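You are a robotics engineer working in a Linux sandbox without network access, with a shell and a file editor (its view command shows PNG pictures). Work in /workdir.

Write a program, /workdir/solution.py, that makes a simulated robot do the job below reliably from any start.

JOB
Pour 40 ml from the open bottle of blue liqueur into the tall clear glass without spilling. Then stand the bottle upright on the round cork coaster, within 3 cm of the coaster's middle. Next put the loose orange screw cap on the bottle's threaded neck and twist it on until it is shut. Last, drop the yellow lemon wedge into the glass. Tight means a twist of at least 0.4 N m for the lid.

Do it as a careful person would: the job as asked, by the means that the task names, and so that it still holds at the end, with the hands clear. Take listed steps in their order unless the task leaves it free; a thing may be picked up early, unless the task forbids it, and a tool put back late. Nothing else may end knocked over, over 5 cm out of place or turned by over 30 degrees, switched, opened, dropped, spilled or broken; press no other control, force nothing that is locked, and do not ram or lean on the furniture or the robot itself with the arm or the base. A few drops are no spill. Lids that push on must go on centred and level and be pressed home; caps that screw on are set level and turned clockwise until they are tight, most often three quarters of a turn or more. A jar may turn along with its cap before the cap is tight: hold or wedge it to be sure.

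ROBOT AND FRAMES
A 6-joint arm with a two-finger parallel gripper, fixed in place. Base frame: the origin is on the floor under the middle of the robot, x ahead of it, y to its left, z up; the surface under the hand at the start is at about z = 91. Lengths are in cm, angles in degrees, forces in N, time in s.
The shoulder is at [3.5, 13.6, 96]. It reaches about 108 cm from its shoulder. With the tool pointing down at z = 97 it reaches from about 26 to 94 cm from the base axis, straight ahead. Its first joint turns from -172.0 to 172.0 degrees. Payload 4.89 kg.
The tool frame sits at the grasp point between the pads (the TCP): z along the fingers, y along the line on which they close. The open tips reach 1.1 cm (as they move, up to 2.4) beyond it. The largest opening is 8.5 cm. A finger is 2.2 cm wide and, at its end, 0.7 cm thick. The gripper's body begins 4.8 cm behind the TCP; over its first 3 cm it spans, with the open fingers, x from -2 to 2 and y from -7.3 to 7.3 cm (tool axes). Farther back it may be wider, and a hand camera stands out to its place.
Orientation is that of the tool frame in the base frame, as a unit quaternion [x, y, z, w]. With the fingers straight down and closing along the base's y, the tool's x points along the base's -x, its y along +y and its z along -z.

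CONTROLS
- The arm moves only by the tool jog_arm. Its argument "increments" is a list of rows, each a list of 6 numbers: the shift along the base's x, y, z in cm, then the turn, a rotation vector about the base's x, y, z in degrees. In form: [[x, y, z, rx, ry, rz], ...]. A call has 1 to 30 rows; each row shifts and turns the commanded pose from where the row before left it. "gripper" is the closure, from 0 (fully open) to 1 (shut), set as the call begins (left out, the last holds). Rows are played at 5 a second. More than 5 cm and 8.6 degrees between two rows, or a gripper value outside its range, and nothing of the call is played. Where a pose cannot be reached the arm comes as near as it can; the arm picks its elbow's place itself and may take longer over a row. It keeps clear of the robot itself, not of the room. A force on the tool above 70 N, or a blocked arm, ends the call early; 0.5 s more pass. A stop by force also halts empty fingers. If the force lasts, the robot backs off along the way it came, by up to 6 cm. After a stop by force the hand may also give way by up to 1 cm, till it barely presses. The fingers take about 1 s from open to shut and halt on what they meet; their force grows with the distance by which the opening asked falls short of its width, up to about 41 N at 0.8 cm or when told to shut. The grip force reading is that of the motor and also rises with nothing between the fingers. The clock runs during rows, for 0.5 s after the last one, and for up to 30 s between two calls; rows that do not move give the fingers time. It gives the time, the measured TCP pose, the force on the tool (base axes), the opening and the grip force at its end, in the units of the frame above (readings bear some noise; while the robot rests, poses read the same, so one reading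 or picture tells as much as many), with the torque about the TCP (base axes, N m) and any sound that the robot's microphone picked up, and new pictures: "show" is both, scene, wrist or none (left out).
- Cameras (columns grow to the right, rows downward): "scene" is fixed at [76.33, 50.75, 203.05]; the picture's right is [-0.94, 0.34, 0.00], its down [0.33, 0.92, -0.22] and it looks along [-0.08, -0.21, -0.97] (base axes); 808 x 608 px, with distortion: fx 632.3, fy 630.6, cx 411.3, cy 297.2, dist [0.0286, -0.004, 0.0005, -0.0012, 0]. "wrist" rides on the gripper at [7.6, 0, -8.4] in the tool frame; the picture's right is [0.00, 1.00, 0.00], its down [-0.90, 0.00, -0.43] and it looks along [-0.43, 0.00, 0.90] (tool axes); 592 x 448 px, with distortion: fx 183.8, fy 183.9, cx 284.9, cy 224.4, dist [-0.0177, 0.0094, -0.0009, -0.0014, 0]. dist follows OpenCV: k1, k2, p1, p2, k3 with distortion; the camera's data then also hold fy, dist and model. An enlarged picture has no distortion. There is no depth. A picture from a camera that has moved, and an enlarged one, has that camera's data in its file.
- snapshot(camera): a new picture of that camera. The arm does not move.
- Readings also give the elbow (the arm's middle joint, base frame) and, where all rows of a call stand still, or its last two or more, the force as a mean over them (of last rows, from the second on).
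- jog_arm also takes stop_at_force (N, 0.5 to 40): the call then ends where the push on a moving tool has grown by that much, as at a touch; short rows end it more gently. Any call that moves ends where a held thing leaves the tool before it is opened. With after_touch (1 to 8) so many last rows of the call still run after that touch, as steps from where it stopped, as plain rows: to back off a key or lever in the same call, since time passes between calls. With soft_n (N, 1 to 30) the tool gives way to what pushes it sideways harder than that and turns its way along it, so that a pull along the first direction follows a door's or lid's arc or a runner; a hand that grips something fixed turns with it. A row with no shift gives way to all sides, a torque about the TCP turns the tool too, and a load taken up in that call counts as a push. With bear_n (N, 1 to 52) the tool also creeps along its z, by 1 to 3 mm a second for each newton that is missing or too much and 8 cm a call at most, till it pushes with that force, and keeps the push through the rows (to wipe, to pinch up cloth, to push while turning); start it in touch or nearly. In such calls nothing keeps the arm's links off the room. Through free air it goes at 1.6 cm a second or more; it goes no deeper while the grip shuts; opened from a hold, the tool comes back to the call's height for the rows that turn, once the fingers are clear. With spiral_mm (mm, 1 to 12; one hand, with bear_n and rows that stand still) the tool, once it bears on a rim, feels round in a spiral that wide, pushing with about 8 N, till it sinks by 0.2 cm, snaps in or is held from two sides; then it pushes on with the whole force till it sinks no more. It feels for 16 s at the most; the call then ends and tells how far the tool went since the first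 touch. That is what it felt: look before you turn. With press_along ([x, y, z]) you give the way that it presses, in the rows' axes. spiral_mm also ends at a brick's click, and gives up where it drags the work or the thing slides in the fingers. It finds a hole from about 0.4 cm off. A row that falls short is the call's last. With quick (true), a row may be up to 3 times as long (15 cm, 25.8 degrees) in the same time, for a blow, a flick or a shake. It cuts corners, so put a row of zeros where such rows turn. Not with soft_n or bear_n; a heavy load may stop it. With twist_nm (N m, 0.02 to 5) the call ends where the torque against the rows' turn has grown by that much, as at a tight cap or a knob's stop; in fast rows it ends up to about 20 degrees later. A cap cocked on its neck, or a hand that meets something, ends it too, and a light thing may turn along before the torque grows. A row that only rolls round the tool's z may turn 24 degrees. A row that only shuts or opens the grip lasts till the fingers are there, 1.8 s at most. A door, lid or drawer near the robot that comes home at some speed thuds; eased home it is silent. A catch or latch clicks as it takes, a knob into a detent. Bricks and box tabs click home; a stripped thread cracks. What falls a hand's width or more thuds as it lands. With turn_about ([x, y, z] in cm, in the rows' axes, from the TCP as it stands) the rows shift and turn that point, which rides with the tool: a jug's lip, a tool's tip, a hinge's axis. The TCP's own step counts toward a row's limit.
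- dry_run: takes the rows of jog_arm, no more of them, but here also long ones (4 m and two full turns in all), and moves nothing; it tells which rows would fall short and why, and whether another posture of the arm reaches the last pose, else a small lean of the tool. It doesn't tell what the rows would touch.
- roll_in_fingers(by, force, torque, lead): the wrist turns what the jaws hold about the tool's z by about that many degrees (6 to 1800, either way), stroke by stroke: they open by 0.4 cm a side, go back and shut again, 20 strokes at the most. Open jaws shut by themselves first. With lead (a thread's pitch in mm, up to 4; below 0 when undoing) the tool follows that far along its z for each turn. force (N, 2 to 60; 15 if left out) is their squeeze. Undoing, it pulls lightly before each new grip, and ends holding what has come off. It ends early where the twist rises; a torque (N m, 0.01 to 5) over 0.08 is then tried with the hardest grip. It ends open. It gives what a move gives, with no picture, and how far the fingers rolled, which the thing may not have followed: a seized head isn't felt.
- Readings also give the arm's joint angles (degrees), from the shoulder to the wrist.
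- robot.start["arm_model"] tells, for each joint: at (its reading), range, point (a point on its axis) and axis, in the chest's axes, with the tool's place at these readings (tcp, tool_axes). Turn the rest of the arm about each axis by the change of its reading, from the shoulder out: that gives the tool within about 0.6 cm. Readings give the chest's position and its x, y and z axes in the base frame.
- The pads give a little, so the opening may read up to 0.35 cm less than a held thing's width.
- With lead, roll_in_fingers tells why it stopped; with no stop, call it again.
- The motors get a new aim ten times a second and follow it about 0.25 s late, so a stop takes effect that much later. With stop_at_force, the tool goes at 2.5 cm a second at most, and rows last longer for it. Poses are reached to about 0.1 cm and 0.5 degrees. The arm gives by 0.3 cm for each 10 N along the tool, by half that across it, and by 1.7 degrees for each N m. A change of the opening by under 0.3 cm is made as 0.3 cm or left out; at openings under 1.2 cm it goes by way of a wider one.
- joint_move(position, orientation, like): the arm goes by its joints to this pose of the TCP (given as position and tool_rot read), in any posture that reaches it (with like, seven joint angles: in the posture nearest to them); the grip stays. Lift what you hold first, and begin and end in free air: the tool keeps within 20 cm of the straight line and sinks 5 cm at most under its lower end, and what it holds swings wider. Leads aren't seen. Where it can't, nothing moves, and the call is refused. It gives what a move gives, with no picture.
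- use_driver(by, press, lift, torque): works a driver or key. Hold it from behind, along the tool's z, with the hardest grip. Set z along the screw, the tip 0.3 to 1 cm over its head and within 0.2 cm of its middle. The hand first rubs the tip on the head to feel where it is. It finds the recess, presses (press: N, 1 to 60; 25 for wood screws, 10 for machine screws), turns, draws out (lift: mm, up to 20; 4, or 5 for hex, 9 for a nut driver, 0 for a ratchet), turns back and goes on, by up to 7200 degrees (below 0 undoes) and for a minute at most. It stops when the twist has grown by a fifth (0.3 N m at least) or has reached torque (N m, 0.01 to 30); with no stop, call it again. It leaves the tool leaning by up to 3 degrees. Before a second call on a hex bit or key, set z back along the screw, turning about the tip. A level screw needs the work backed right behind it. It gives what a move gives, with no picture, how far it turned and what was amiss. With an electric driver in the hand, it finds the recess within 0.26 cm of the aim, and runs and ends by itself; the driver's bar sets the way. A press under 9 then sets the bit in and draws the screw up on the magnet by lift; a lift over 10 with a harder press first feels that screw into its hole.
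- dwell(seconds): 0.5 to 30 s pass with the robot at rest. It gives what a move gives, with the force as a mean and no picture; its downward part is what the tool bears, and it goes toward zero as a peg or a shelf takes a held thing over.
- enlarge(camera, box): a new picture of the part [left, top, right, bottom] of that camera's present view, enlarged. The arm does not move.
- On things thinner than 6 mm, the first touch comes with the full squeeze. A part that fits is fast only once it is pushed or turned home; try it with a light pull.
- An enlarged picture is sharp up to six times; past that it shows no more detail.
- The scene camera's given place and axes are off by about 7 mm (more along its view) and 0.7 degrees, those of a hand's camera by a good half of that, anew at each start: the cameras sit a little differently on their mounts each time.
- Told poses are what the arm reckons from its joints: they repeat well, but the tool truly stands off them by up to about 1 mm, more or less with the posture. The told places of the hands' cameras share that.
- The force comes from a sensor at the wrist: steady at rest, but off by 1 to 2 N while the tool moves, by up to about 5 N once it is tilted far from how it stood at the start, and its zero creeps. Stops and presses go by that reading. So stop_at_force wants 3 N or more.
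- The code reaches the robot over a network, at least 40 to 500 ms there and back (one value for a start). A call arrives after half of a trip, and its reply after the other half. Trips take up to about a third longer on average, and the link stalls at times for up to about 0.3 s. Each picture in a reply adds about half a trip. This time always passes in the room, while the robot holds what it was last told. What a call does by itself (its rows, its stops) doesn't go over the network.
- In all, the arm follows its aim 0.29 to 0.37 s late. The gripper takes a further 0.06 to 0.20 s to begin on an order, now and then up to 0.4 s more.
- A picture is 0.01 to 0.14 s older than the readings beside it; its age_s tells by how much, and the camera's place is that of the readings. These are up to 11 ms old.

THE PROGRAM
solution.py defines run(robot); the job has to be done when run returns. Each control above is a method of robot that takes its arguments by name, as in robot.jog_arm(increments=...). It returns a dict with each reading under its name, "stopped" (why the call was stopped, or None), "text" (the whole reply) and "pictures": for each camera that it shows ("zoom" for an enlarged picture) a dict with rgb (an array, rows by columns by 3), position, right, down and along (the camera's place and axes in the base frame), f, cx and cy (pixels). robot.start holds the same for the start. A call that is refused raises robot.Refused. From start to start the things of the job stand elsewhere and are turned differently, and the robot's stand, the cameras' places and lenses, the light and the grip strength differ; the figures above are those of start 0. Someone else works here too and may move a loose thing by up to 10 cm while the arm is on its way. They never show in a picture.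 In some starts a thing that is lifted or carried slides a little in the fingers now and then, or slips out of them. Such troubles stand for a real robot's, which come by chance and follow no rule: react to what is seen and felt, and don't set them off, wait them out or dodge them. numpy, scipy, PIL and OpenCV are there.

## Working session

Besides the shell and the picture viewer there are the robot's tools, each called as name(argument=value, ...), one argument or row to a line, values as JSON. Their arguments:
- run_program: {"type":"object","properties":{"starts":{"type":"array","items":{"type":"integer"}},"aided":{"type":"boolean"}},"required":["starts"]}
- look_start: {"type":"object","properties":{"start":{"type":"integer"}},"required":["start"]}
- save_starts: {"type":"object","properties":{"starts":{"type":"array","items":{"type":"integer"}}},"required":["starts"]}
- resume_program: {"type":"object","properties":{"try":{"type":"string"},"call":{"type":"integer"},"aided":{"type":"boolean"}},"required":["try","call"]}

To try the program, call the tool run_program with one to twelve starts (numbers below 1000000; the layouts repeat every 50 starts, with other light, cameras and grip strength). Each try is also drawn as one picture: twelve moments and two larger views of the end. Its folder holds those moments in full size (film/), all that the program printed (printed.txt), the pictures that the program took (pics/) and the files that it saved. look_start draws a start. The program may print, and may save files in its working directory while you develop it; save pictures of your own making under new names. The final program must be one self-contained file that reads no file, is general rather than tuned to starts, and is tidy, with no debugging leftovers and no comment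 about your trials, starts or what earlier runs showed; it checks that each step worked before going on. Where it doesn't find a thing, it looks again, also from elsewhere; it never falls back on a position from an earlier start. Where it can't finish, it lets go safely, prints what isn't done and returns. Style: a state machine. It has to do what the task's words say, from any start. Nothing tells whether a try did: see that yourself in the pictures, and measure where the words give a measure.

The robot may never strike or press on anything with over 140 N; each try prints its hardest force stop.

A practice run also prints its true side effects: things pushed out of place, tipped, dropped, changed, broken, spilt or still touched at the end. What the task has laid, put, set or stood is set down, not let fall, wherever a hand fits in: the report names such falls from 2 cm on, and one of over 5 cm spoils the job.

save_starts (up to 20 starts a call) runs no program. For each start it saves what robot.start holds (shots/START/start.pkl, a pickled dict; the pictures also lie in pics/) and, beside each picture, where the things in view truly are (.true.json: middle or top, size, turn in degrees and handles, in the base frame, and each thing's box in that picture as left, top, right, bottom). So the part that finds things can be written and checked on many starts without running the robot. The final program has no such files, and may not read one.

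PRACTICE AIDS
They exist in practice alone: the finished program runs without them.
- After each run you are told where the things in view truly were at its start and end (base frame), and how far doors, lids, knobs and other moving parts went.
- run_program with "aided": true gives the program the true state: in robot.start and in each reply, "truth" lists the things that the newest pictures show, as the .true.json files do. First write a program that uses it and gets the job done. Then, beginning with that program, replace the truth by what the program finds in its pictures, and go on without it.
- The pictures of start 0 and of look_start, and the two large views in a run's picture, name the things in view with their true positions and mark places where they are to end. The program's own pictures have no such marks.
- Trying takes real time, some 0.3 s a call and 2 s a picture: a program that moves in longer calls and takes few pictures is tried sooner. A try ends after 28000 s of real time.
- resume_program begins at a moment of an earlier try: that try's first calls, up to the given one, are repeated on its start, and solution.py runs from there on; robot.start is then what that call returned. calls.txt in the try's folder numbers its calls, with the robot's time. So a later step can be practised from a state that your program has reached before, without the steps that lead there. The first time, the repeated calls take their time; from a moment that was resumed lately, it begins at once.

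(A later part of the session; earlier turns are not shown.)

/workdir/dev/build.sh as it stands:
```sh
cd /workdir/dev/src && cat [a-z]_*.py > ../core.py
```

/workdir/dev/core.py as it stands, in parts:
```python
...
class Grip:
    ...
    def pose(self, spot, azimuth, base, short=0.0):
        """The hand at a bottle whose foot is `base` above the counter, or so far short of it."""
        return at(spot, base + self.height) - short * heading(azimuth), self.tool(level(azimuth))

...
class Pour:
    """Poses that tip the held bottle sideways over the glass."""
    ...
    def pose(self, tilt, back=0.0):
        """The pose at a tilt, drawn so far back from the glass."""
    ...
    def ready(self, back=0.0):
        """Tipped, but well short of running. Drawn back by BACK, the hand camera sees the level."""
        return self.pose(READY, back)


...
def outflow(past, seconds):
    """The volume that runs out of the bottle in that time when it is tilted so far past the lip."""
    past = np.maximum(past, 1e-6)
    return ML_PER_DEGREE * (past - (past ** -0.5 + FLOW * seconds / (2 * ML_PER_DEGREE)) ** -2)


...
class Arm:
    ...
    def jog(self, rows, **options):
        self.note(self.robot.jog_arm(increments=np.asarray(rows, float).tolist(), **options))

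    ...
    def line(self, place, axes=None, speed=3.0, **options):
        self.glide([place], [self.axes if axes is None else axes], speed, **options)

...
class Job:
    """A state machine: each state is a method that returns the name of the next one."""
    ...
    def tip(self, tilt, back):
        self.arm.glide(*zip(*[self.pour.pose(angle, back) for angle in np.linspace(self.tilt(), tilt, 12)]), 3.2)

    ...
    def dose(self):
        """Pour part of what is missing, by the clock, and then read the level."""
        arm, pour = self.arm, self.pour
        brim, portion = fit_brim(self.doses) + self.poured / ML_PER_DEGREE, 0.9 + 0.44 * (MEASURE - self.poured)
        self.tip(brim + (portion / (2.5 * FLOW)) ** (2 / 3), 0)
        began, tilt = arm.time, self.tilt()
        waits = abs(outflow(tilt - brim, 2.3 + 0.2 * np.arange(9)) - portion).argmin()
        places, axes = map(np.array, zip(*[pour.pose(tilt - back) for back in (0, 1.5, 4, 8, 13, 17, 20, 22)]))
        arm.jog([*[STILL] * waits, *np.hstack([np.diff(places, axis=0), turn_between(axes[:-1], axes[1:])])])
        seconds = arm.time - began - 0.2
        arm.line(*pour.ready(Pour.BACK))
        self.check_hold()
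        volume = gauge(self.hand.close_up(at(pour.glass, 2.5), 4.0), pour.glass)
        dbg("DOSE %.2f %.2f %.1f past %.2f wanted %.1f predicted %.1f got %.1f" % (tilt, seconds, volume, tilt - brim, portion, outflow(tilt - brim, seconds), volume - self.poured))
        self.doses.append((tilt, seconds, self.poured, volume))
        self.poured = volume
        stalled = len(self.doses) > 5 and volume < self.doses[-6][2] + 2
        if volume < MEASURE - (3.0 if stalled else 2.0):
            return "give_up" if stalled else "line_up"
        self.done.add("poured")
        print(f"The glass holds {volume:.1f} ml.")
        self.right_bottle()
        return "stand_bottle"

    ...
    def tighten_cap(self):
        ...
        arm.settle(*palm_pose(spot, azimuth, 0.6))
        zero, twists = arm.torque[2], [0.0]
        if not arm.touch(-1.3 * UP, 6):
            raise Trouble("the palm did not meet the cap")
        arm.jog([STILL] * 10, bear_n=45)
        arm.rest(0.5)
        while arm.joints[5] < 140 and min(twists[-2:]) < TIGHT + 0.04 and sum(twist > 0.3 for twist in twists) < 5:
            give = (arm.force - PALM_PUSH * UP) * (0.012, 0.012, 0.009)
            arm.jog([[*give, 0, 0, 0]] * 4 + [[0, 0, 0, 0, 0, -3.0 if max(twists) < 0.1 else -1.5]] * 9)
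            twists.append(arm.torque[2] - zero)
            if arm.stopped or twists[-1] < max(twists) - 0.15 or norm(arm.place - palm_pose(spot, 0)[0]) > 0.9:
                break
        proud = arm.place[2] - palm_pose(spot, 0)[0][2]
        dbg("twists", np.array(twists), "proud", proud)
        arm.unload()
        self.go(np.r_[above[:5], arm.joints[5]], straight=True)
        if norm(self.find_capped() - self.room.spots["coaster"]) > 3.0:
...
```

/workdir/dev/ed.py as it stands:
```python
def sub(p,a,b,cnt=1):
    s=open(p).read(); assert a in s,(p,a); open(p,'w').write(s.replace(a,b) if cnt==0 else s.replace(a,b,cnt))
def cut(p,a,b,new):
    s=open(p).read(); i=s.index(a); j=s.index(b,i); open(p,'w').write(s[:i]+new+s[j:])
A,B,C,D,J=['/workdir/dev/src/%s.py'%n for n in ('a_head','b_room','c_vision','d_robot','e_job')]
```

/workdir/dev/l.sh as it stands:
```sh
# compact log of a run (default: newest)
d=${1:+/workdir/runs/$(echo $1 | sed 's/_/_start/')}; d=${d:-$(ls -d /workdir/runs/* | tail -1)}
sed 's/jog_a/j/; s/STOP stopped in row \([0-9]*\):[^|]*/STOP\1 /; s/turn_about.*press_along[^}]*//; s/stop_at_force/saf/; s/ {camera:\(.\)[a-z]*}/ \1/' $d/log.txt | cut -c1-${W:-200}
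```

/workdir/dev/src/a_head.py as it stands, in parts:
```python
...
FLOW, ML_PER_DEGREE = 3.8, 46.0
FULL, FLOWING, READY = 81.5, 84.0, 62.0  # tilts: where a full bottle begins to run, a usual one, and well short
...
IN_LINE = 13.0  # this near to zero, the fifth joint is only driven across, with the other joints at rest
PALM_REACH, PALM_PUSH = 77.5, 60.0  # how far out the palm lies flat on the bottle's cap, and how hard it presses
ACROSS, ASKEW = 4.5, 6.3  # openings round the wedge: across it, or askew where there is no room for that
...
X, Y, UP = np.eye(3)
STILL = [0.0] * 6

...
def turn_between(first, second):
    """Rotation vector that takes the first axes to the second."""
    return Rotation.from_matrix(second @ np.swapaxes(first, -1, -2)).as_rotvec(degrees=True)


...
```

```bash
cd /workdir/dev; cp -r src src_v1; cat > e4.py <<'EOF'
from ed import *
cut(J,'        self.tip(brim + (portion / (2.5','        arm.line(*pour.ready(Pour.BACK))','''        tilt = brim + min((portion / (1.2 * FLOW)) ** (2 / 3), 1.7)
        waits = min(range(4, 16), key=lambda rows: abs(outflow(tilt - brim, ROW * rows) - portion))
        short = np.array([0.9, 0.7, 0.45, 0.25, 0.12, 0.04])
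        shares = [*short, *[0.0] * waits, *short[::-1], 1.0]
        places, axes = map(np.array, zip((arm.place, arm.axes), *[pour.pose(tilt + (READY - tilt) * s) for s in shares]))
        arm.jog(np.hstack([np.diff(places, axis=0), turn_between(axes[:-1], axes[1:])]))
        seconds = ROW * waits
''')
sub(A,'STILL = [0.0] * 6','STILL, ROW = [0.0] * 6, 0.2  # a row of no motion, and the seconds that a row takes')
sub(J,'[[0, 0, 0, 0, 0, -3.0 if max(twists) < 0.1 else -1.5]] * 9)','[[0, 0, 0, 0, 0, -3.0]] * (9 if max(twists) < 0.1 else 5))')
sub(A,'PALM_REACH, PALM_PUSH = 77.5, 60.0','PALM_REACH, PALM_PUSH = 77.5, 63.0')
EOF
python e4.py; sh build.sh; cat > ../solution.py <<'EOF'
import sys; sys.path.insert(0,'/workdir/dev')
import wrap, numpy as np
def hook(core,job,P):
    right=core.Job.right_bottle; dose=core.Job.dose
    def dose2(self):
        if core.MEASURE<50: core.Job.right_bottle=lambda s:None
        r=dose(self); core.Job.right_bottle=right
        if r=='stand_bottle' and core.MEASURE<50: core.MEASURE=70.0; return 'line_up'
        return r
    core.Job.dose=dose2
def run(robot): wrap.run(robot,hook=hook,stop='stand_bottle')
EOF
```

```text
(no output)
```

run_program(
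  starts=[150,151,152,154,155,156],
  aided=true,
)

```text
start 150: the program ran to its end; ended at 192 s after 92 calls; force stops 0; side effects: spare blue is still touched; picture: runs/063_start150/film.png
truly, at the start (base frame, cm): blue curacao bottle middle [72.6, 54.7, 105.9], turned 104.0 degrees; tall glass middle [84.8, 40.5, 98.5], turned -53.0 degrees; coaster middle [70.2, 26.2, 91.3], turned -139.0 degrees; lemon wedge middle [102.6, -4.5, 91.9], turned 110.0 degrees
truly, at the end (base frame, cm): blue curacao bottle middle [78.3, 18.3, 111.6], turned 102.0 degrees; tall glass middle [84.8, 40.5, 98.5], turned -53.0 degrees; coaster middle [71.5, 34.4, 91.3], turned -136.0 degrees; lemon wedge middle [102.6, -4.5, 91.9], turned 110.0 degrees; lid middle [67.9, 11.3, 92.2], turned -135.0 degrees; lime wedge middle [101.9, 9.8, 91.9], turned -135.0 degrees
truly, parts that move: top bar sink unit drawer slides from 0 (shut) to 475 (open) mm: 0 at the start, 0 to 0 on the way, 0 at the end; second bar sink unit drawer slides from 0 (shut) to 475 (open) mm: 0 at the start, 0 to 0 on the way, 0 at the end
The glass holds 43.3 ml.
The glass holds 69.8 ml.
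Not done: stand the bottle on the coaster; put the cap on; twist the cap tight; drop the lemon wedge into the glass

start 151: the program ran to its end; ended at 183 s after 91 calls; force stops 0; side effects: spare blue is still touched; picture: runs/063_start151/film.png
truly, at the start (base frame, cm): blue curacao bottle middle [53.3, 46.3, 105.9], turned -65.0 degrees; tall glass middle [69.2, 2.6, 98.5], turned -24.0 degrees; coaster middle [68.8, 21.0, 91.3], turned 4.0 degrees; lemon wedge middle [72.4, -16.9, 91.9], turned -38.0 degrees
truly, at the end (base frame, cm): blue curacao bottle middle [52.8, 19.7, 111.4], turned -102.0 degrees; tall glass middle [69.2, 2.6, 98.5], turned -24.0 degrees; coaster middle [68.8, 21.0, 91.3], turned 4.0 degrees; lemon wedge middle [72.4, -16.9, 91.9], turned -38.0 degrees; lid middle [60.8, 11.3, 92.2], turned -135.0 degrees; lime wedge middle [83.3, -1.7, 91.9], turned -135.0 degrees
truly, parts that move: top bar sink unit drawer slides from 0 (shut) to 475 (open) mm: 0 at the start, 0 to 0 on the way, 0 at the end; second bar sink unit drawer slides from 0 (shut) to 475 (open) mm: 0 at the start, 0 to 0 on the way, 0 at the end
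The glass holds 41.2 ml.
The glass holds 68.6 ml.
Not done: stand the bottle on the coaster; put the cap on; twist the cap tight; drop the lemon wedge into the glass

start 152: the program ran to its end; ended at 179 s after 81 calls; force stops 0; side effects: spare blue is still touched; picture: runs/063_start152/film.png
truly, at the start (base frame, cm): blue curacao bottle middle [65.1, 57.6, 105.9], turned -161.0 degrees; tall glass middle [86.8, -2.9, 98.5], turned 151.0 degrees; coaster middle [58.6, 33.6, 91.3], turned 8.0 degrees; lemon wedge middle [58.6, -2.0, 91.9], turned -143.0 degrees; lid middle [46.0, 5.0, 92.2], turned 180.0 degrees
truly, at the end (base frame, cm): blue curacao bottle middle [71.8, 16.3, 111.0], turned 152.0 degrees; tall glass middle [86.8, -2.9, 98.5], turned 151.0 degrees; coaster middle [58.6, 33.6, 91.3], turned 8.0 degrees; lemon wedge middle [58.6, -2.0, 91.9], turned -143.0 degrees; lid middle [46.0, 5.0, 92.2], turned 180.0 degrees; lime wedge middle [66.8, -20.2, 91.9], turned 180.0 degrees
truly, parts that move: top bar sink unit drawer slides from 0 (shut) to 475 (open) mm: 0 at the start, 0 to 0 on the way, 0 at the end; second bar sink unit drawer slides from 0 (shut) to 475 (open) mm: 0 at the start, 0 to 0 on the way, 0 at the end
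The glass holds 38.5 ml.
The glass holds 68.0 ml.
Not done: stand the bottle on the coaster; put the cap on; twist the cap tight; drop the lemon wedge into the glass

start 154: the program ran to its end; ended at 166 s after 77 calls; force stops 0; side effects: spare blue is still touched; picture: runs/063_start154/film.png
truly, at the start (base frame, cm): blue curacao bottle middle [47.6, 31.2, 105.9], turned 5.0 degrees; tall glass middle [91.5, 37.2, 98.5], turned 91.0 degrees; coaster middle [65.0, 44.1, 91.3], turned -9.0 degrees; lemon wedge middle [68.3, 30.2, 91.9], turned 37.0 degrees
truly, at the end (base frame, cm): blue curacao bottle middle [74.8, 19.8, 110.6], turned 14.0 degrees; tall glass middle [91.5, 37.2, 98.5], turned 91.0 degrees; coaster middle [65.0, 44.1, 91.3], turned -9.0 degrees; lemon wedge middle [68.3, 30.2, 91.9], turned 37.0 degrees; lid middle [64.3, 14.9, 92.2], turned -135.0 degrees; lime wedge middle [97.9, 12.9, 91.9], turned -135.0 degrees
truly, parts that move: top bar sink unit drawer slides from 0 (shut) to 475 (open) mm: 0 at the start, 0 to 0 on the way, 0 at the end; second bar sink unit drawer slides from 0 (shut) to 475 (open) mm: 0 at the start, 0 to 0 on the way, 0 at the end
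The glass holds 39.3 ml.
The glass holds 68.0 ml.
Not done: stand the bottle on the coaster; put the cap on; twist the cap tight; drop the lemon wedge into the glass

start 155: the program ran to its end; ended at 166 s after 76 calls; force stops 0; side effects: spare blue is still touched; picture: runs/063_start155/film.png
truly, at the start (base frame, cm): blue curacao bottle middle [41.8, 77.6, 105.9], turned 167.0 degrees; tall glass middle [45.0, 32.1, 98.5], turned 127.0 degrees; coaster middle [44.3, 57.9, 91.3], turned -19.0 degrees; lemon wedge middle [68.1, 36.5, 91.9], turned -91.0 degrees
truly, at the end (base frame, cm): blue curacao bottle middle [23.0, 42.7, 111.5], turned 125.0 degrees; tall glass middle [45.0, 32.1, 98.5], turned 127.0 degrees; coaster middle [44.3, 57.9, 91.3], turned -19.0 degrees; lemon wedge middle [68.1, 36.5, 91.9], turned -91.0 degrees; top bar sink unit drawer middle [48.7, 46.5, 78.6], slid to 0.0 (shut 0.0, open 47.5)
truly, parts that move: top bar sink unit drawer slides from 0 (shut) to 475 (open) mm: 0 at the start, 0 to 0 on the way, 0 at the end; second bar sink unit drawer slides from 0 (shut) to 475 (open) mm: 0 at the start, 0 to 0 on the way, 0 at the end
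The glass holds 39.2 ml.
The glass holds 69.9 ml.
Not done: stand the bottle on the coaster; put the cap on; twist the cap tight; drop the lemon wedge into the glass

start 156: the program ran to its end; ended at 145 s after 71 calls; force stops 0; side effects: spare blue is still touched; picture: runs/063_start156/film.png
truly, at the start (base frame, cm): blue curacao bottle middle [38.5, 51.3, 105.9], turned -42.0 degrees; tall glass middle [70.1, 29.0, 98.5], turned 133.0 degrees; coaster middle [54.8, 35.9, 91.3], turned -30.0 degrees; lemon wedge middle [81.5, 12.2, 91.9], turned 0.0 degrees
truly, at the end (base frame, cm): blue curacao bottle middle [49.6, 15.6, 111.3], turned -98.0 degrees; tall glass middle [70.1, 29.0, 98.5], turned 133.0 degrees; coaster middle [54.8, 35.9, 91.3], turned -30.0 degrees; lemon wedge middle [81.5, 12.2, 91.9], turned 0.0 degrees; lid middle [60.8, 11.3, 92.2], turned -135.0 degrees
truly, parts that move: top bar sink unit drawer slides from 0 (shut) to 475 (open) mm: 0 at the start, 0 to 0 on the way, 0 at the end; second bar sink unit drawer slides from 0 (shut) to 475 (open) mm: 0 at the start, 0 to 0 on the way, 0 at the end
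The glass holds 41.8 ml.
The glass holds 68.5 ml.
Not done: stand the bottle on the coaster; put the cap on; twist the cap tight; drop the lemon wedge into the glass
```

```bash
cd /workdir/dev; cp v1.py ../solution.py; cat > d8.py <<'EOF'
import glob,numpy as np,sys,re
R=[]
for f in sorted(sum([glob.glob('../runs/%s_*/log.txt'%p) for p in sys.argv[1:]],[])):
    out='';sl=''
    for l in open(f):
        if l.startswith('STATE dose'): sl='';n0=int(l.split()[3])
        if 'SLID bottle' in l and 'n0' in dir() and int(l.split()[-1])==n0+1: sl='*'
        if '> DOSE' in l:
            w=l.split(); t,s,v,past,want,pred,got=[float(w[i]) for i in(2,3,4,6,8,10,12)]; out+=' %.1f/%.1f%s'%(pred,got,sl)
            if v-got>15: R.append((pred,got,s))
    print(f[17:20],out)
R=np.array(R)
for lo,hi in((0,3),(3,5),(5,8),(8,20)):
    v=R[(R[:,0]>=lo)&(R[:,0]<hi)]; print(lo,hi,len(v),'bias %.2f sd %.2f'%((v[:,1]-v[:,0]).mean(),(v[:,1]-v[:,0]).std()))
EOF
python d8.py 063; python d8.py 055 056 060 | tail -4;  W=150 sh l.sh 063_150 | grep -A3 "STATE dose" | grep " j[12]" | head -3
```

```text
150  18.0/0.0 18.0/0.0 18.0/8.2 14.5/19.6 6.6/4.0 4.2/6.0 1.7/5.5 13.2/16.2 5.9/0.6 5.6/6.0 2.4/3.6
151  18.0/0.0 18.0/14.0 11.9/17.5 4.3/4.3 2.6/0.3 2.5/0.2 2.4/1.0 2.0/3.9 13.2/18.0 6.0/4.1 3.6/3.2 2.3/2.0
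152  18.0/29.4 5.9/0.4 5.7/6.9 2.2/1.2 1.7/0.5 14.5/13.9 9.1/9.7 4.1/4.2 2.4/0.3 2.2/1.4
154  18.0/0.0 18.0/16.4 11.9/17.8 3.2/0.9 2.9/2.6 1.8/1.6 14.5/12.0 9.6/15.4 2.2/1.2*
155  18.0/3.5 16.9/26.5 5.7/1.1 5.2/6.9 1.7/1.2 14.5/21.5 5.4/4.1 3.0/1.8 2.3/3.3
156  18.0/0.0 18.0/8.7 14.5/20.1 6.2/13.0 13.2/11.9 8.5/6.4 5.6/7.1 2.0/1.2
0 3 17 bias -0.37 sd 1.54
3 5 6 bias -0.33 sd 1.26
5 8 11 bias -0.87 sd 3.52
8 20 10 bias 2.06 sd 3.47
0 3 46 bias 0.73 sd 2.17
3 5 37 bias -0.16 sd 1.52
5 8 31 bias 0.12 sd 2.23
8 20 18 bias -1.84 sd 2.06
  #39 j26 t73.4 p[93.0,24.39,107.43] F[1.9,-4.4,-10.4] T[0.17,-0.04,0.67] g7.28  |bottle 92.0,26.6,108.7 y75 t62
  #44 j26 t85.3 p[92.98,24.36,107.45] F[1.9,-4.8,-10.4] T[0.16,-0.05,0.7] g7.28 
  #49 j26 t97.2 p[93.02,24.31,107.54] F[1.7,-4.6,-10.1] T[0.16,-0.01,0.67] g7.28 
```

```bash
cd /workdir/dev; cat > d9.py <<'EOF'
import glob,numpy as np,sys
from scipy.optimize import least_squares
R=[]
for k,f in enumerate(sorted(sum([glob.glob('../runs/%s_*/log.txt'%p) for p in sys.argv[1:]],[]))):
    for l in open(f):
        if '> DOSE' in l:
            w=l.split(); t,s,v,past,want,pred,got=[float(w[i]) for i in(2,3,4,6,8,10,12)]; R.append((k,t,s,v-got,got))
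R=np.array(R); R[:,0]=np.unique(R[:,0],return_inverse=True)[1]; n=int(R[:,0].max())+1
def model(x):
    F,dt,M=x[:3]; past=np.maximum(R[:,1]-x[3:][R[:,0].astype(int)]-R[:,3]/M,1e-6)
    return M*(past-(past**-.5+F*(R[:,2]+dt)/(2*M))**-2)
x0=np.r_[3.8,0,46,[min(R[(R[:,0]==k)&(R[:,4]>0),1],default=84)-1.2 for k in range(n)]]
fit=least_squares(lambda x:model(x)-R[:,4],x0,loss='soft_l1',f_scale=2); r=R[:,4]-model(fit.x); p=model(fit.x)
print(fit.x[:3].round(2),len(R),n)
for lo,hi in((0.01,3),(3,5),(5,8),(8,40)):
    m=(p>=lo)&(p<hi); print(lo,hi,m.sum(),r[m].mean().round(2),r[m].std().round(2))
EOF
python d9.py 063; python d9.py 055 056 060
```

```text
[ 4.38  1.59 44.74] 59 6
0.01 3 20 0.67 1.39
3 5 5 0.17 1.96
5 8 9 -0.52 2.9
8 40 19 0.04 2.48
[    -0.   -32892.85     40.62] 217 31
0.01 3 42 0.64 2.08
3 5 32 0.12 1.29
5 8 39 -0.17 2.23
8 40 50 0.16 2.24
```

```bash
cd /workdir/dev; cp src_v1/* src/; python - <<'EOF'
from ed import *
sub(J,'[[0, 0, 0, 0, 0, -3.0 if max(twists) < 0.1 else -1.5]] * 9)','[[0, 0, 0, 0, 0, -3.0]] * (9 if max(twists) < 0.1 else 5))')
sub(A,'PALM_REACH, PALM_PUSH = 77.5, 60.0','PALM_REACH, PALM_PUSH = 77.5, 63.0')
EOF
sh build.sh; python final.py; diff v1.py ../solution.py; cp ../solution.py v2.py
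```

```text
unused: ['_', '__init__']
undefined: []
long: [] lines 1613
48c48
< PALM_REACH, PALM_PUSH = 77.5, 60.0  # how far out the palm lies flat on the bottle's cap, and how hard it presses
---
> PALM_REACH, PALM_PUSH = 77.5, 63.0  # how far out the palm lies flat on the bottle's cap, and how hard it presses
1523c1523
<             arm.jog([[*give, 0, 0, 0]] * 4 + [[0, 0, 0, 0, 0, -3.0 if max(twists) < 0.1 else -1.5]] * 9)
---
>             arm.jog([[*give, 0, 0, 0]] * 4 + [[0, 0, 0, 0, 0, -3.0]] * (9 if max(twists) < 0.1 else 5))
```

run_program(
  starts=[212,213,214,215,216,217,218,219,220,221,222,223],
  aided=false,
)

```text
start 212: the program ran to its end; ended at 104 s after 113 calls; force stops 0; side effects: none; picture: runs/064_start212/film.png
truly, at the start (base frame, cm): blue curacao bottle middle [77.8, 60.6, 105.9], turned 157.0 degrees; tall glass middle [93.7, 13.7, 98.5], turned 163.0 degrees; coaster middle [53.2, 15.4, 91.3], turned 70.0 degrees; lemon wedge middle [88.4, 26.4, 91.9], turned -153.0 degrees
truly, at the end (base frame, cm): blue curacao bottle middle [77.8, 60.7, 105.9], turned 157.0 degrees; tall glass middle [93.7, 13.7, 98.5], turned 163.0 degrees; coaster middle [53.2, 15.4, 91.3], turned 70.0 degrees; lemon wedge middle [88.4, 26.4, 91.9], turned -153.0 degrees; top bar sink unit drawer middle [55.8, 39.4, 78.6], slid to 0.0 (shut 0.0, open 47.5)
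truly, parts that move: top bar sink unit drawer slides from 0 (shut) to 475 (open) mm: 0 at the start, 0 to 0 on the way, 0 at the end
line_up: the glass is nowhere to be seen
seek: the glass is nowhere to be seen
seek: the glass is nowhere to be seen
Not done: pour the measure; stand the bottle on the coaster; put the cap on; twist the cap tight; drop the lemon wedge into the glass

start 213: the program ran to its end; ended at 291 s after 139 calls; force stops 0; side effects: none; picture: runs/064_start213/film.png
truly, at the start (base frame, cm): blue curacao bottle middle [33.3, 43.1, 105.9], turned -172.0 degrees; tall glass middle [79.8, 37.4, 98.5], turned 76.0 degrees; coaster middle [70.4, 30.8, 91.3], turned -140.0 degrees; lemon wedge middle [86.1, 15.0, 91.9], turned 70.0 degrees
truly, at the end (base frame, cm): blue curacao bottle middle [71.1, 31.4, 106.5], turned 49.0 degrees; tall glass middle [79.8, 37.4, 98.5], turned 76.0 degrees; coaster middle [70.3, 30.8, 91.3], turned -143.0 degrees; lemon wedge middle [80.7, 37.0, 93.4], turned 167.0 degrees; lid middle [71.1, 31.4, 120.5], turned -19.0 degrees
truly, parts that move: top bar sink unit drawer slides from 0 (shut) to 475 (open) mm: 0 at the start, 0 to 0 on the way, 0 at the end; second bar sink unit drawer slides from 0 (shut) to 475 (open) mm: 0 at the start, 0 to 0 on the way, 0 at the end
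The glass holds 38.2 ml.
The cap is tight at 0.47 N m.
take_lemon: the arm was held up
All done.

start 214: the program ran to its end; ended at 302 s after 121 calls; force stops 0; side effects: none; picture: runs/064_start214/film.png
truly, at the start (base frame, cm): blue curacao bottle middle [62.3, 57.4, 105.9], turned -151.0 degrees; tall glass middle [75.2, 47.2, 98.5], turned 36.0 degrees; coaster middle [59.4, 35.6, 91.3], turned 166.0 degrees; lemon wedge middle [73.8, 27.1, 91.9], turned 85.0 degrees
truly, at the end (base frame, cm): blue curacao bottle middle [59.3, 35.5, 106.5], turned 175.0 degrees; tall glass middle [75.2, 47.2, 98.5], turned 36.0 degrees; coaster middle [59.4, 35.6, 91.3], turned 163.0 degrees; lemon wedge middle [75.3, 46.1, 93.4], turned 118.0 degrees; lid middle [59.3, 35.5, 120.5], turned 38.0 degrees; lime wedge middle [91.9, 13.9, 91.9], turned -135.0 degrees
truly, parts that move: top bar sink unit drawer slides from 0 (shut) to 475 (open) mm: 0 at the start, 0 to 0 on the way, 0 at the end; second bar sink unit drawer slides from 0 (shut) to 475 (open) mm: 0 at the start, 0 to 0 on the way, 0 at the end
The glass holds 39.8 ml.
The cap is tight at 0.52 N m.
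All done.

start 215: the program ran to its end; ended at 268 s after 125 calls; force stops 0; side effects: none; picture: runs/064_start215/film.png
truly, at the start (base frame, cm): blue curacao bottle middle [29.8, 59.6, 105.9], turned -96.0 degrees; tall glass middle [72.2, 22.9, 98.5], turned -123.0 degrees; coaster middle [54.4, 18.0, 91.3], turned -25.0 degrees; lemon wedge middle [63.9, 1.4, 91.9], turned 92.0 degrees
truly, at the end (base frame, cm): blue curacao bottle middle [54.5, 17.6, 106.5], turned 178.0 degrees; tall glass middle [72.2, 22.9, 98.5], turned -123.0 degrees; coaster middle [54.5, 18.0, 91.3], turned -27.0 degrees; lid middle [54.5, 17.5, 120.5], turned 23.0 degrees; lime wedge middle [78.5, 14.5, 91.9], turned -135.0 degrees
truly, parts that move: top bar sink unit drawer slides from 0 (shut) to 475 (open) mm: 0 at the start, 0 to 0 on the way, 0 at the end; second bar sink unit drawer slides from 0 (shut) to 475 (open) mm: 0 at the start, 0 to 0 on the way, 0 at the end
The glass holds 38.2 ml.
The cap is tight at 0.49 N m.
All done.

start 216: the program ran to its end; ended at 318 s after 150 calls; force stops 0; side effects: none; picture: runs/064_start216/film.png
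truly, at the start (base frame, cm): blue curacao bottle middle [30.7, 33.7, 105.9], turned -54.0 degrees; tall glass middle [81.6, 27.7, 98.5], turned -122.0 degrees; coaster middle [48.6, 20.8, 91.3], turned -169.0 degrees; lemon wedge middle [90.6, -6.4, 91.9], turned 30.0 degrees
truly, at the end (base frame, cm): blue curacao bottle middle [48.3, 20.7, 106.5], turned -105.0 degrees; tall glass middle [81.6, 27.7, 98.5], turned -122.0 degrees; coaster middle [48.6, 20.8, 91.3], turned -172.0 degrees; lid middle [48.3, 20.7, 120.5], turned 49.0 degrees; lime wedge middle [82.9, -2.1, 91.9], turned -135.0 degrees
truly, parts that move: top bar sink unit drawer slides from 0 (shut) to 475 (open) mm: 0 at the start, 0 to 0 on the way, 0 at the end; second bar sink unit drawer slides from 0 (shut) to 475 (open) mm: 0 at the start, 0 to 0 on the way, 0 at the end
The bottle has slid in the fingers: taking it afresh.
The glass holds 38.4 ml.
The cap is tight at 0.55 N m.
All done.

start 217: the program ran to its end; ended at 328 s after 160 calls; force stops 0; side effects: none; picture: runs/064_start217/film.png
truly, at the start (base frame, cm): blue curacao bottle middle [60.9, 57.3, 105.9], turned -3.0 degrees; tall glass middle [81.5, 38.7, 98.5], turned -83.0 degrees; coaster middle [68.7, 46.6, 91.3], turned -41.0 degrees; lemon wedge middle [74.5, 14.5, 91.9], turned -170.0 degrees
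truly, at the end (base frame, cm): blue curacao bottle middle [66.8, 45.5, 106.5], turned -41.0 degrees; tall glass middle [81.5, 38.7, 98.5], turned -83.0 degrees; coaster middle [67.1, 45.5, 91.3], turned -44.0 degrees; lid middle [66.8, 45.5, 120.5], turned -42.0 degrees
truly, parts that move: top bar sink unit drawer slides from 0 (shut) to 475 (open) mm: 0 at the start, 0 to 0 on the way, 0 at the end; second bar sink unit drawer slides from 0 (shut) to 475 (open) mm: 0 at the start, 0 to 0 on the way, 0 at the end
The glass holds 41.9 ml.
The cap is tight at 0.50 N m.
All done.

start 218: the program ran to its end; ended at 431 s after 225 calls; force stops 0; side effects: none; picture: runs/064_start218/film.png
truly, at the start (base frame, cm): blue curacao bottle middle [48.9, 57.0, 105.9], turned 72.0 degrees; tall glass middle [40.4, 26.9, 98.5], turned -180.0 degrees; coaster middle [25.7, 36.5, 91.3], turned 34.0 degrees; lemon wedge middle [73.9, -12.9, 91.9], turned -115.0 degrees; lid middle [57.3, 14.9, 92.2], turned -135.0 degrees
truly, at the end (base frame, cm): blue curacao bottle middle [25.5, 36.8, 106.5], turned 104.0 degrees; tall glass middle [40.4, 26.9, 98.5], turned -180.0 degrees; coaster middle [25.7, 36.5, 91.3], turned 30.0 degrees; lemon wedge middle [40.7, 26.0, 93.3], turned 105.0 degrees; lid middle [25.5, 36.8, 120.5], turned 91.0 degrees
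truly, parts that move: top bar sink unit drawer slides from 0 (shut) to 475 (open) mm: 0 at the start, 0 to 0 on the way, 0 at the end; second bar sink unit drawer slides from 0 (shut) to 475 (open) mm: 0 at the start, 0 to 0 on the way, 0 at the end
The bottle has slid in the fingers: taking it afresh.
The glass holds 38.3 ml.
The bottle has slid in the fingers: taking it afresh.
The cap is tight at 0.59 N m.
All done.

start 219: the program ran to its end; ended at 299 s after 141 calls; force stops 0; side effects: none; picture: runs/064_start219/film.png
truly, at the start (base frame, cm): blue curacao bottle middle [67.1, 57.6, 105.9], turned 163.0 degrees; tall glass middle [75.4, 17.6, 98.5], turned -153.0 degrees; coaster middle [49.5, 19.0, 91.3], turned -179.0 degrees; lemon wedge middle [70.9, 6.2, 91.9], turned 60.0 degrees
truly, at the end (base frame, cm): blue curacao bottle middle [49.6, 18.7, 106.5], turned -152.0 degrees; tall glass middle [75.4, 17.5, 98.5], turned -153.0 degrees; coaster middle [49.5, 18.9, 91.3], turned 178.0 degrees; lemon wedge middle [75.1, 17.0, 93.1], turned 98.0 degrees; lid middle [49.6, 18.7, 120.5], turned 24.0 degrees; lime wedge middle [96.1, 11.0, 91.9], turned -135.0 degrees
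truly, parts that move: top bar sink unit drawer slides from 0 (shut) to 475 (open) mm: 0 at the start, 0 to 0 on the way, 0 at the end; second bar sink unit drawer slides from 0 (shut) to 475 (open) mm: 0 at the start, 0 to 0 on the way, 0 at the end
The glass holds 40.4 ml.
The cap is tight at 0.61 N m.
All done.

start 220: the program ran to its end; ended at 296 s after 137 calls; force stops 0; side effects: none; picture: runs/064_start220/film.png
truly, at the start (base frame, cm): blue curacao bottle middle [82.7, 46.6, 105.9], turned 129.0 degrees; tall glass middle [72.4, 43.0, 98.5], turned 146.0 degrees; coaster middle [76.9, 19.7, 91.3], turned -43.0 degrees; lemon wedge middle [84.7, -5.4, 91.9], turned 102.0 degrees
truly, at the end (base frame, cm): blue curacao bottle middle [76.7, 19.3, 106.5], turned 62.0 degrees; tall glass middle [72.4, 43.0, 98.5], turned 146.0 degrees; coaster middle [76.9, 19.7, 91.3], turned -47.0 degrees; lemon wedge middle [71.4, 43.0, 93.1], turned 110.0 degrees; lid middle [76.7, 19.3, 120.5], turned -31.0 degrees
truly, parts that move: top bar sink unit drawer slides from 0 (shut) to 475 (open) mm: 0 at the start, 0 to 0 on the way, 0 at the end
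The glass holds 39.1 ml.
The cap is tight at 0.56 N m.
All done.

start 221: the program ran to its end; ended at 444 s after 167 calls; force stops 0; side effects: none; picture: runs/064_start221/film.png
truly, at the start (base frame, cm): blue curacao bottle middle [36.2, 68.9, 105.9], turned 44.0 degrees; tall glass middle [87.6, 36.7, 98.5], turned 30.0 degrees; coaster middle [59.4, 41.3, 91.3], turned -130.0 degrees; lemon wedge middle [88.8, -3.0, 91.9], turned -16.0 degrees
truly, at the end (base frame, cm): blue curacao bottle middle [59.4, 41.3, 106.5], turned 0.0 degrees; tall glass middle [87.6, 36.7, 98.5], turned 30.0 degrees; coaster middle [59.3, 41.3, 91.3], turned -133.0 degrees; lime wedge middle [84.6, 8.5, 91.9], turned -135.0 degrees
truly, parts that move: top bar sink unit drawer slides from 0 (shut) to 475 (open) mm: 0 at the start, 0 to 0 on the way, 0 at the end; second bar sink unit drawer slides from 0 (shut) to 475 (open) mm: 0 at the start, 0 to 0 on the way, 0 at the end
The glass holds 39.4 ml.
The cap is tight at 0.55 N m.
All done.

start 222: the program ran to its end; ended at 392 s after 169 calls; force stops 0; side effects: none; picture: runs/064_start222/film.png
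truly, at the start (base frame, cm): blue curacao bottle middle [43.3, 32.7, 105.9], turned 64.0 degrees; tall glass middle [97.6, 37.7, 98.5], turned 128.0 degrees; coaster middle [81.9, 28.9, 91.3], turned -173.0 degrees; lemon wedge middle [96.9, 23.4, 91.9], turned 151.0 degrees; lid middle [60.8, 11.3, 92.2], turned -135.0 degrees
truly, at the end (base frame, cm): blue curacao bottle middle [77.7, 27.4, 106.5], turned 79.0 degrees; tall glass middle [97.6, 37.7, 98.5], turned 128.0 degrees; coaster middle [77.9, 27.4, 91.3], turned -178.0 degrees
truly, parts that move: top bar sink unit drawer slides from 0 (shut) to 475 (open) mm: 0 at the start, 0 to 0 on the way, 0 at the end; second bar sink unit drawer slides from 0 (shut) to 475 (open) mm: 0 at the start, 0 to 0 on the way, 0 at the end
shift_lemon: the arm was held up
The glass holds 41.5 ml.
The cap is tight at 0.51 N m.
All done.

start 223: the program ran to its end; ended at 282 s after 142 calls; force stops 0; side effects: none; picture: runs/064_start223/film.png
truly, at the start (base frame, cm): blue curacao bottle middle [46.0, 45.3, 105.9], turned 92.0 degrees; tall glass middle [71.0, 38.2, 98.5], turned -163.0 degrees; coaster middle [48.9, 19.2, 91.3], turned 127.0 degrees; lemon wedge middle [96.3, 8.2, 91.9], turned -18.0 degrees
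truly, at the end (base frame, cm): blue curacao bottle middle [48.9, 19.6, 106.5], turned 143.0 degrees; tall glass middle [71.0, 38.2, 98.5], turned -163.0 degrees; coaster middle [48.9, 19.2, 91.3], turned 123.0 degrees; lemon wedge middle [70.9, 38.1, 93.1], turned 60.0 degrees; lid middle [48.9, 19.6, 120.5], turned -65.0 degrees
truly, parts that move: top bar sink unit drawer slides from 0 (shut) to 475 (open) mm: 0 at the start, 0 to 0 on the way, 0 at the end; second bar sink unit drawer slides from 0 (shut) to 475 (open) mm: 0 at the start, 0 to 0 on the way, 0 at the end
The bottle has slid in the fingers: taking it afresh.
The glass holds 39.6 ml.
The cap is tight at 0.50 N m.
All done.
```

```bash
cd /workdir; ls runs | tail -15; ls runs/064_start212 runs/064_start212/pics; cat runs/064_start212/printed.txt; cat runs/064_start212/calls.txt | head -100; wc -l dev/src/*.py
```

```text
063_start154
063_start155
063_start156
064_start212
064_start213
064_start214
064_start215
064_start216
064_start217
064_start218
064_start219
064_start220
064_start221
064_start222
064_start223
runs/064_start212:
calls.txt
film
film.png
pics
printed.txt
solution.py

runs/064_start212/pics:
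000_scene.json
000_scene.png
000_wrist.json
000_wrist.png
001_zoom.json
001_zoom.png
002_zoom.json
002_zoom.png
003_zoom.json
003_zoom.png
004_zoom.json
004_zoom.png
005_zoom.json
005_zoom.png
006_zoom.json
006_zoom.png
007_zoom.json
007_zoom.png
008_zoom.json
008_zoom.png
011_zoom.json
011_zoom.png
013_zoom.json
013_zoom.png
016_zoom.json
016_zoom.png
018_zoom.json
018_zoom.png
022_zoom.json
022_zoom.png
024_zoom.json
024_zoom.png
027_zoom.json
027_zoom.png
033_scene.json
033_scene.png
034_zoom.json
034_zoom.png
037_scene.json
037_scene.png
040_scene.json
040_scene.png
042_wrist.json
042_wrist.png
045_wrist.json
045_wrist.png
048_scene.json
048_scene.png
052_zoom.json
052_zoom.png
057_zoom.json
057_zoom.png
058_zoom.json
058_zoom.png
059_zoom.json
059_zoom.png
060_zoom.json
060_zoom.png
061_zoom.json
061_zoom.png
062_zoom.json
062_zoom.png
063_zoom.json
063_zoom.png
064_zoom.json
064_zoom.png
065_zoom.json
065_zoom.png
066_zoom.json
066_zoom.png
067_zoom.json
067_zoom.png
068_zoom.json
068_zoom.png
069_zoom.json
069_zoom.png
070_zoom.json
070_zoom.png
071_zoom.json
071_zoom.png
072_zoom.json
072_zoom.png
073_zoom.json
073_zoom.png
074_zoom.json
074_zoom.png
076_scene.json
076_scene.png
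077_zoom.json
077_zoom.png
078_zoom.json
078_zoom.png
079_zoom.json
079_zoom.png
080_zoom.json
080_zoom.png
081_zoom.json
081_zoom.png
082_zoom.json
082_zoom.png
083_zoom.json
083_zoom.png
084_zoom.json
084_zoom.png
085_zoom.json
085_zoom.png
086_zoom.json
086_zoom.png
087_zoom.json
087_zoom.png
088_zoom.json
088_zoom.png
089_zoom.json
089_zoom.png
090_zoom.json
090_zoom.png
091_zoom.json
091_zoom.png
092_zoom.json
092_zoom.png
093_zoom.json
093_zoom.png
094_zoom.json
094_zoom.png
096_scene.json
096_scene.png
097_zoom.json
097_zoom.png
098_zoom.json
098_zoom.png
099_zoom.json
099_zoom.png
100_zoom.json
100_zoom.png
101_zoom.json
101_zoom.png
102_zoom.json
102_zoom.png
103_zoom.json
103_zoom.png
104_zoom.json
104_zoom.png
105_zoom.json
105_zoom.png
106_zoom.json
106_zoom.png
107_zoom.json
107_zoom.png
108_zoom.json
108_zoom.png
109_zoom.json
109_zoom.png
110_zoom.json
110_zoom.png
111_zoom.json
111_zoom.png
112_zoom.json
112_zoom.png
113_zoom.json
113_zoom.png
114_zoom.json
114_zoom.png
116_scene.json
116_scene.png
line_up: the glass is nowhere to be seen
seek: the glass is nowhere to be seen
seek: the glass is nowhere to be seen
Not done: pour the measure; stand the bottle on the coaster; put the cap on; twist the cap tight; drop the lemon wedge into the glass
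1 1.5 s enlarge
2 1.7 s enlarge
3 1.9 s enlarge
4 2.1 s enlarge
5 2.3 s enlarge
6 2.5 s enlarge
7 2.7 s enlarge
8 3.0 s enlarge
9 6.3 s jog_arm
10 6.4 s enlarge
11 9.1 s jog_arm
12 9.2 s enlarge
13 13.2 s jog_arm
14 13.2 s enlarge
15 15.8 s jog_arm
16 15.9 s enlarge
17 18.6 s jog_arm
18 20.1 s jog_arm
19 20.4 s enlarge
20 23.0 s jog_arm
21 23.2 s enlarge
22 25.3 s jog_arm
23 25.4 s enlarge
24 27.6 s jog_arm
25 31.9 s jog_arm
26 33.4 s joint_move
27 36.8 s jog_arm
28 36.9 s snapshot
29 37.0 s enlarge
30 39.6 s jog_arm
31 40.7 s dwell
32 40.8 s snapshot
33 43.6 s jog_arm
34 44.7 s dwell
35 44.8 s snapshot
36 46.8 s jog_arm
37 46.9 s snapshot
38 50.5 s jog_arm
39 50.6 s snapshot
40 55.6 s jog_arm
41 55.7 s snapshot
42 59.5 s jog_arm
43 62.0 s jog_arm
44 62.1 s enlarge
45 63.7 s jog_arm
46 66.2 s jog_arm
47 69.9 s jog_arm
48 70.0 s enlarge
49 70.2 s enlarge
50 70.4 s enlarge
51 70.6 s enlarge
52 70.8 s enlarge
53 71.0 s enlarge
54 71.2 s enlarge
55 71.4 s enlarge
56 71.6 s enlarge
57 71.8 s enlarge
58 72.0 s enlarge
59 72.2 s enlarge
60 72.4 s enlarge
61 72.6 s enlarge
62 72.8 s enlarge
63 73.0 s enlarge
64 73.1 s enlarge
65 73.3 s enlarge
66 74.5 s dwell
67 74.8 s snapshot
68 75.0 s enlarge
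69 75.2 s enlarge
70 75.4 s enlarge
71 75.6 s enlarge
72 75.8 s enlarge
73 76.0 s enlarge
74 76.2 s enlarge
75 76.4 s enlarge
76 76.6 s enlarge
77 76.8 s enlarge
78 77.0 s enlarge
79 77.2 s enlarge
80 77.4 s enlarge
81 77.6 s enlarge
82 77.8 s enlarge
83 78.0 s enlarge
84 78.2 s enlarge
85 78.4 s enlarge
86 79.5 s dwell
87 79.6 s snapshot
88 79.8 s enlarge
89 80.0 s enlarge
90 80.2 s enlarge
91 80.4 s enlarge
92 80.6 s enlarge
93 80.8 s enlarge
94 81.0 s enlarge
95 81.2 s enlarge
96 81.5 s enlarge
97 81.7 s enlarge
98 81.9 s enlarge
99 82.1 s enlarge
100 82.3 s enlarge
  167 dev/src/a_head.py
  443 dev/src/b_room.py
  285 dev/src/c_vision.py
  126 dev/src/d_robot.py
  620 dev/src/e_job.py
 1641 total
```

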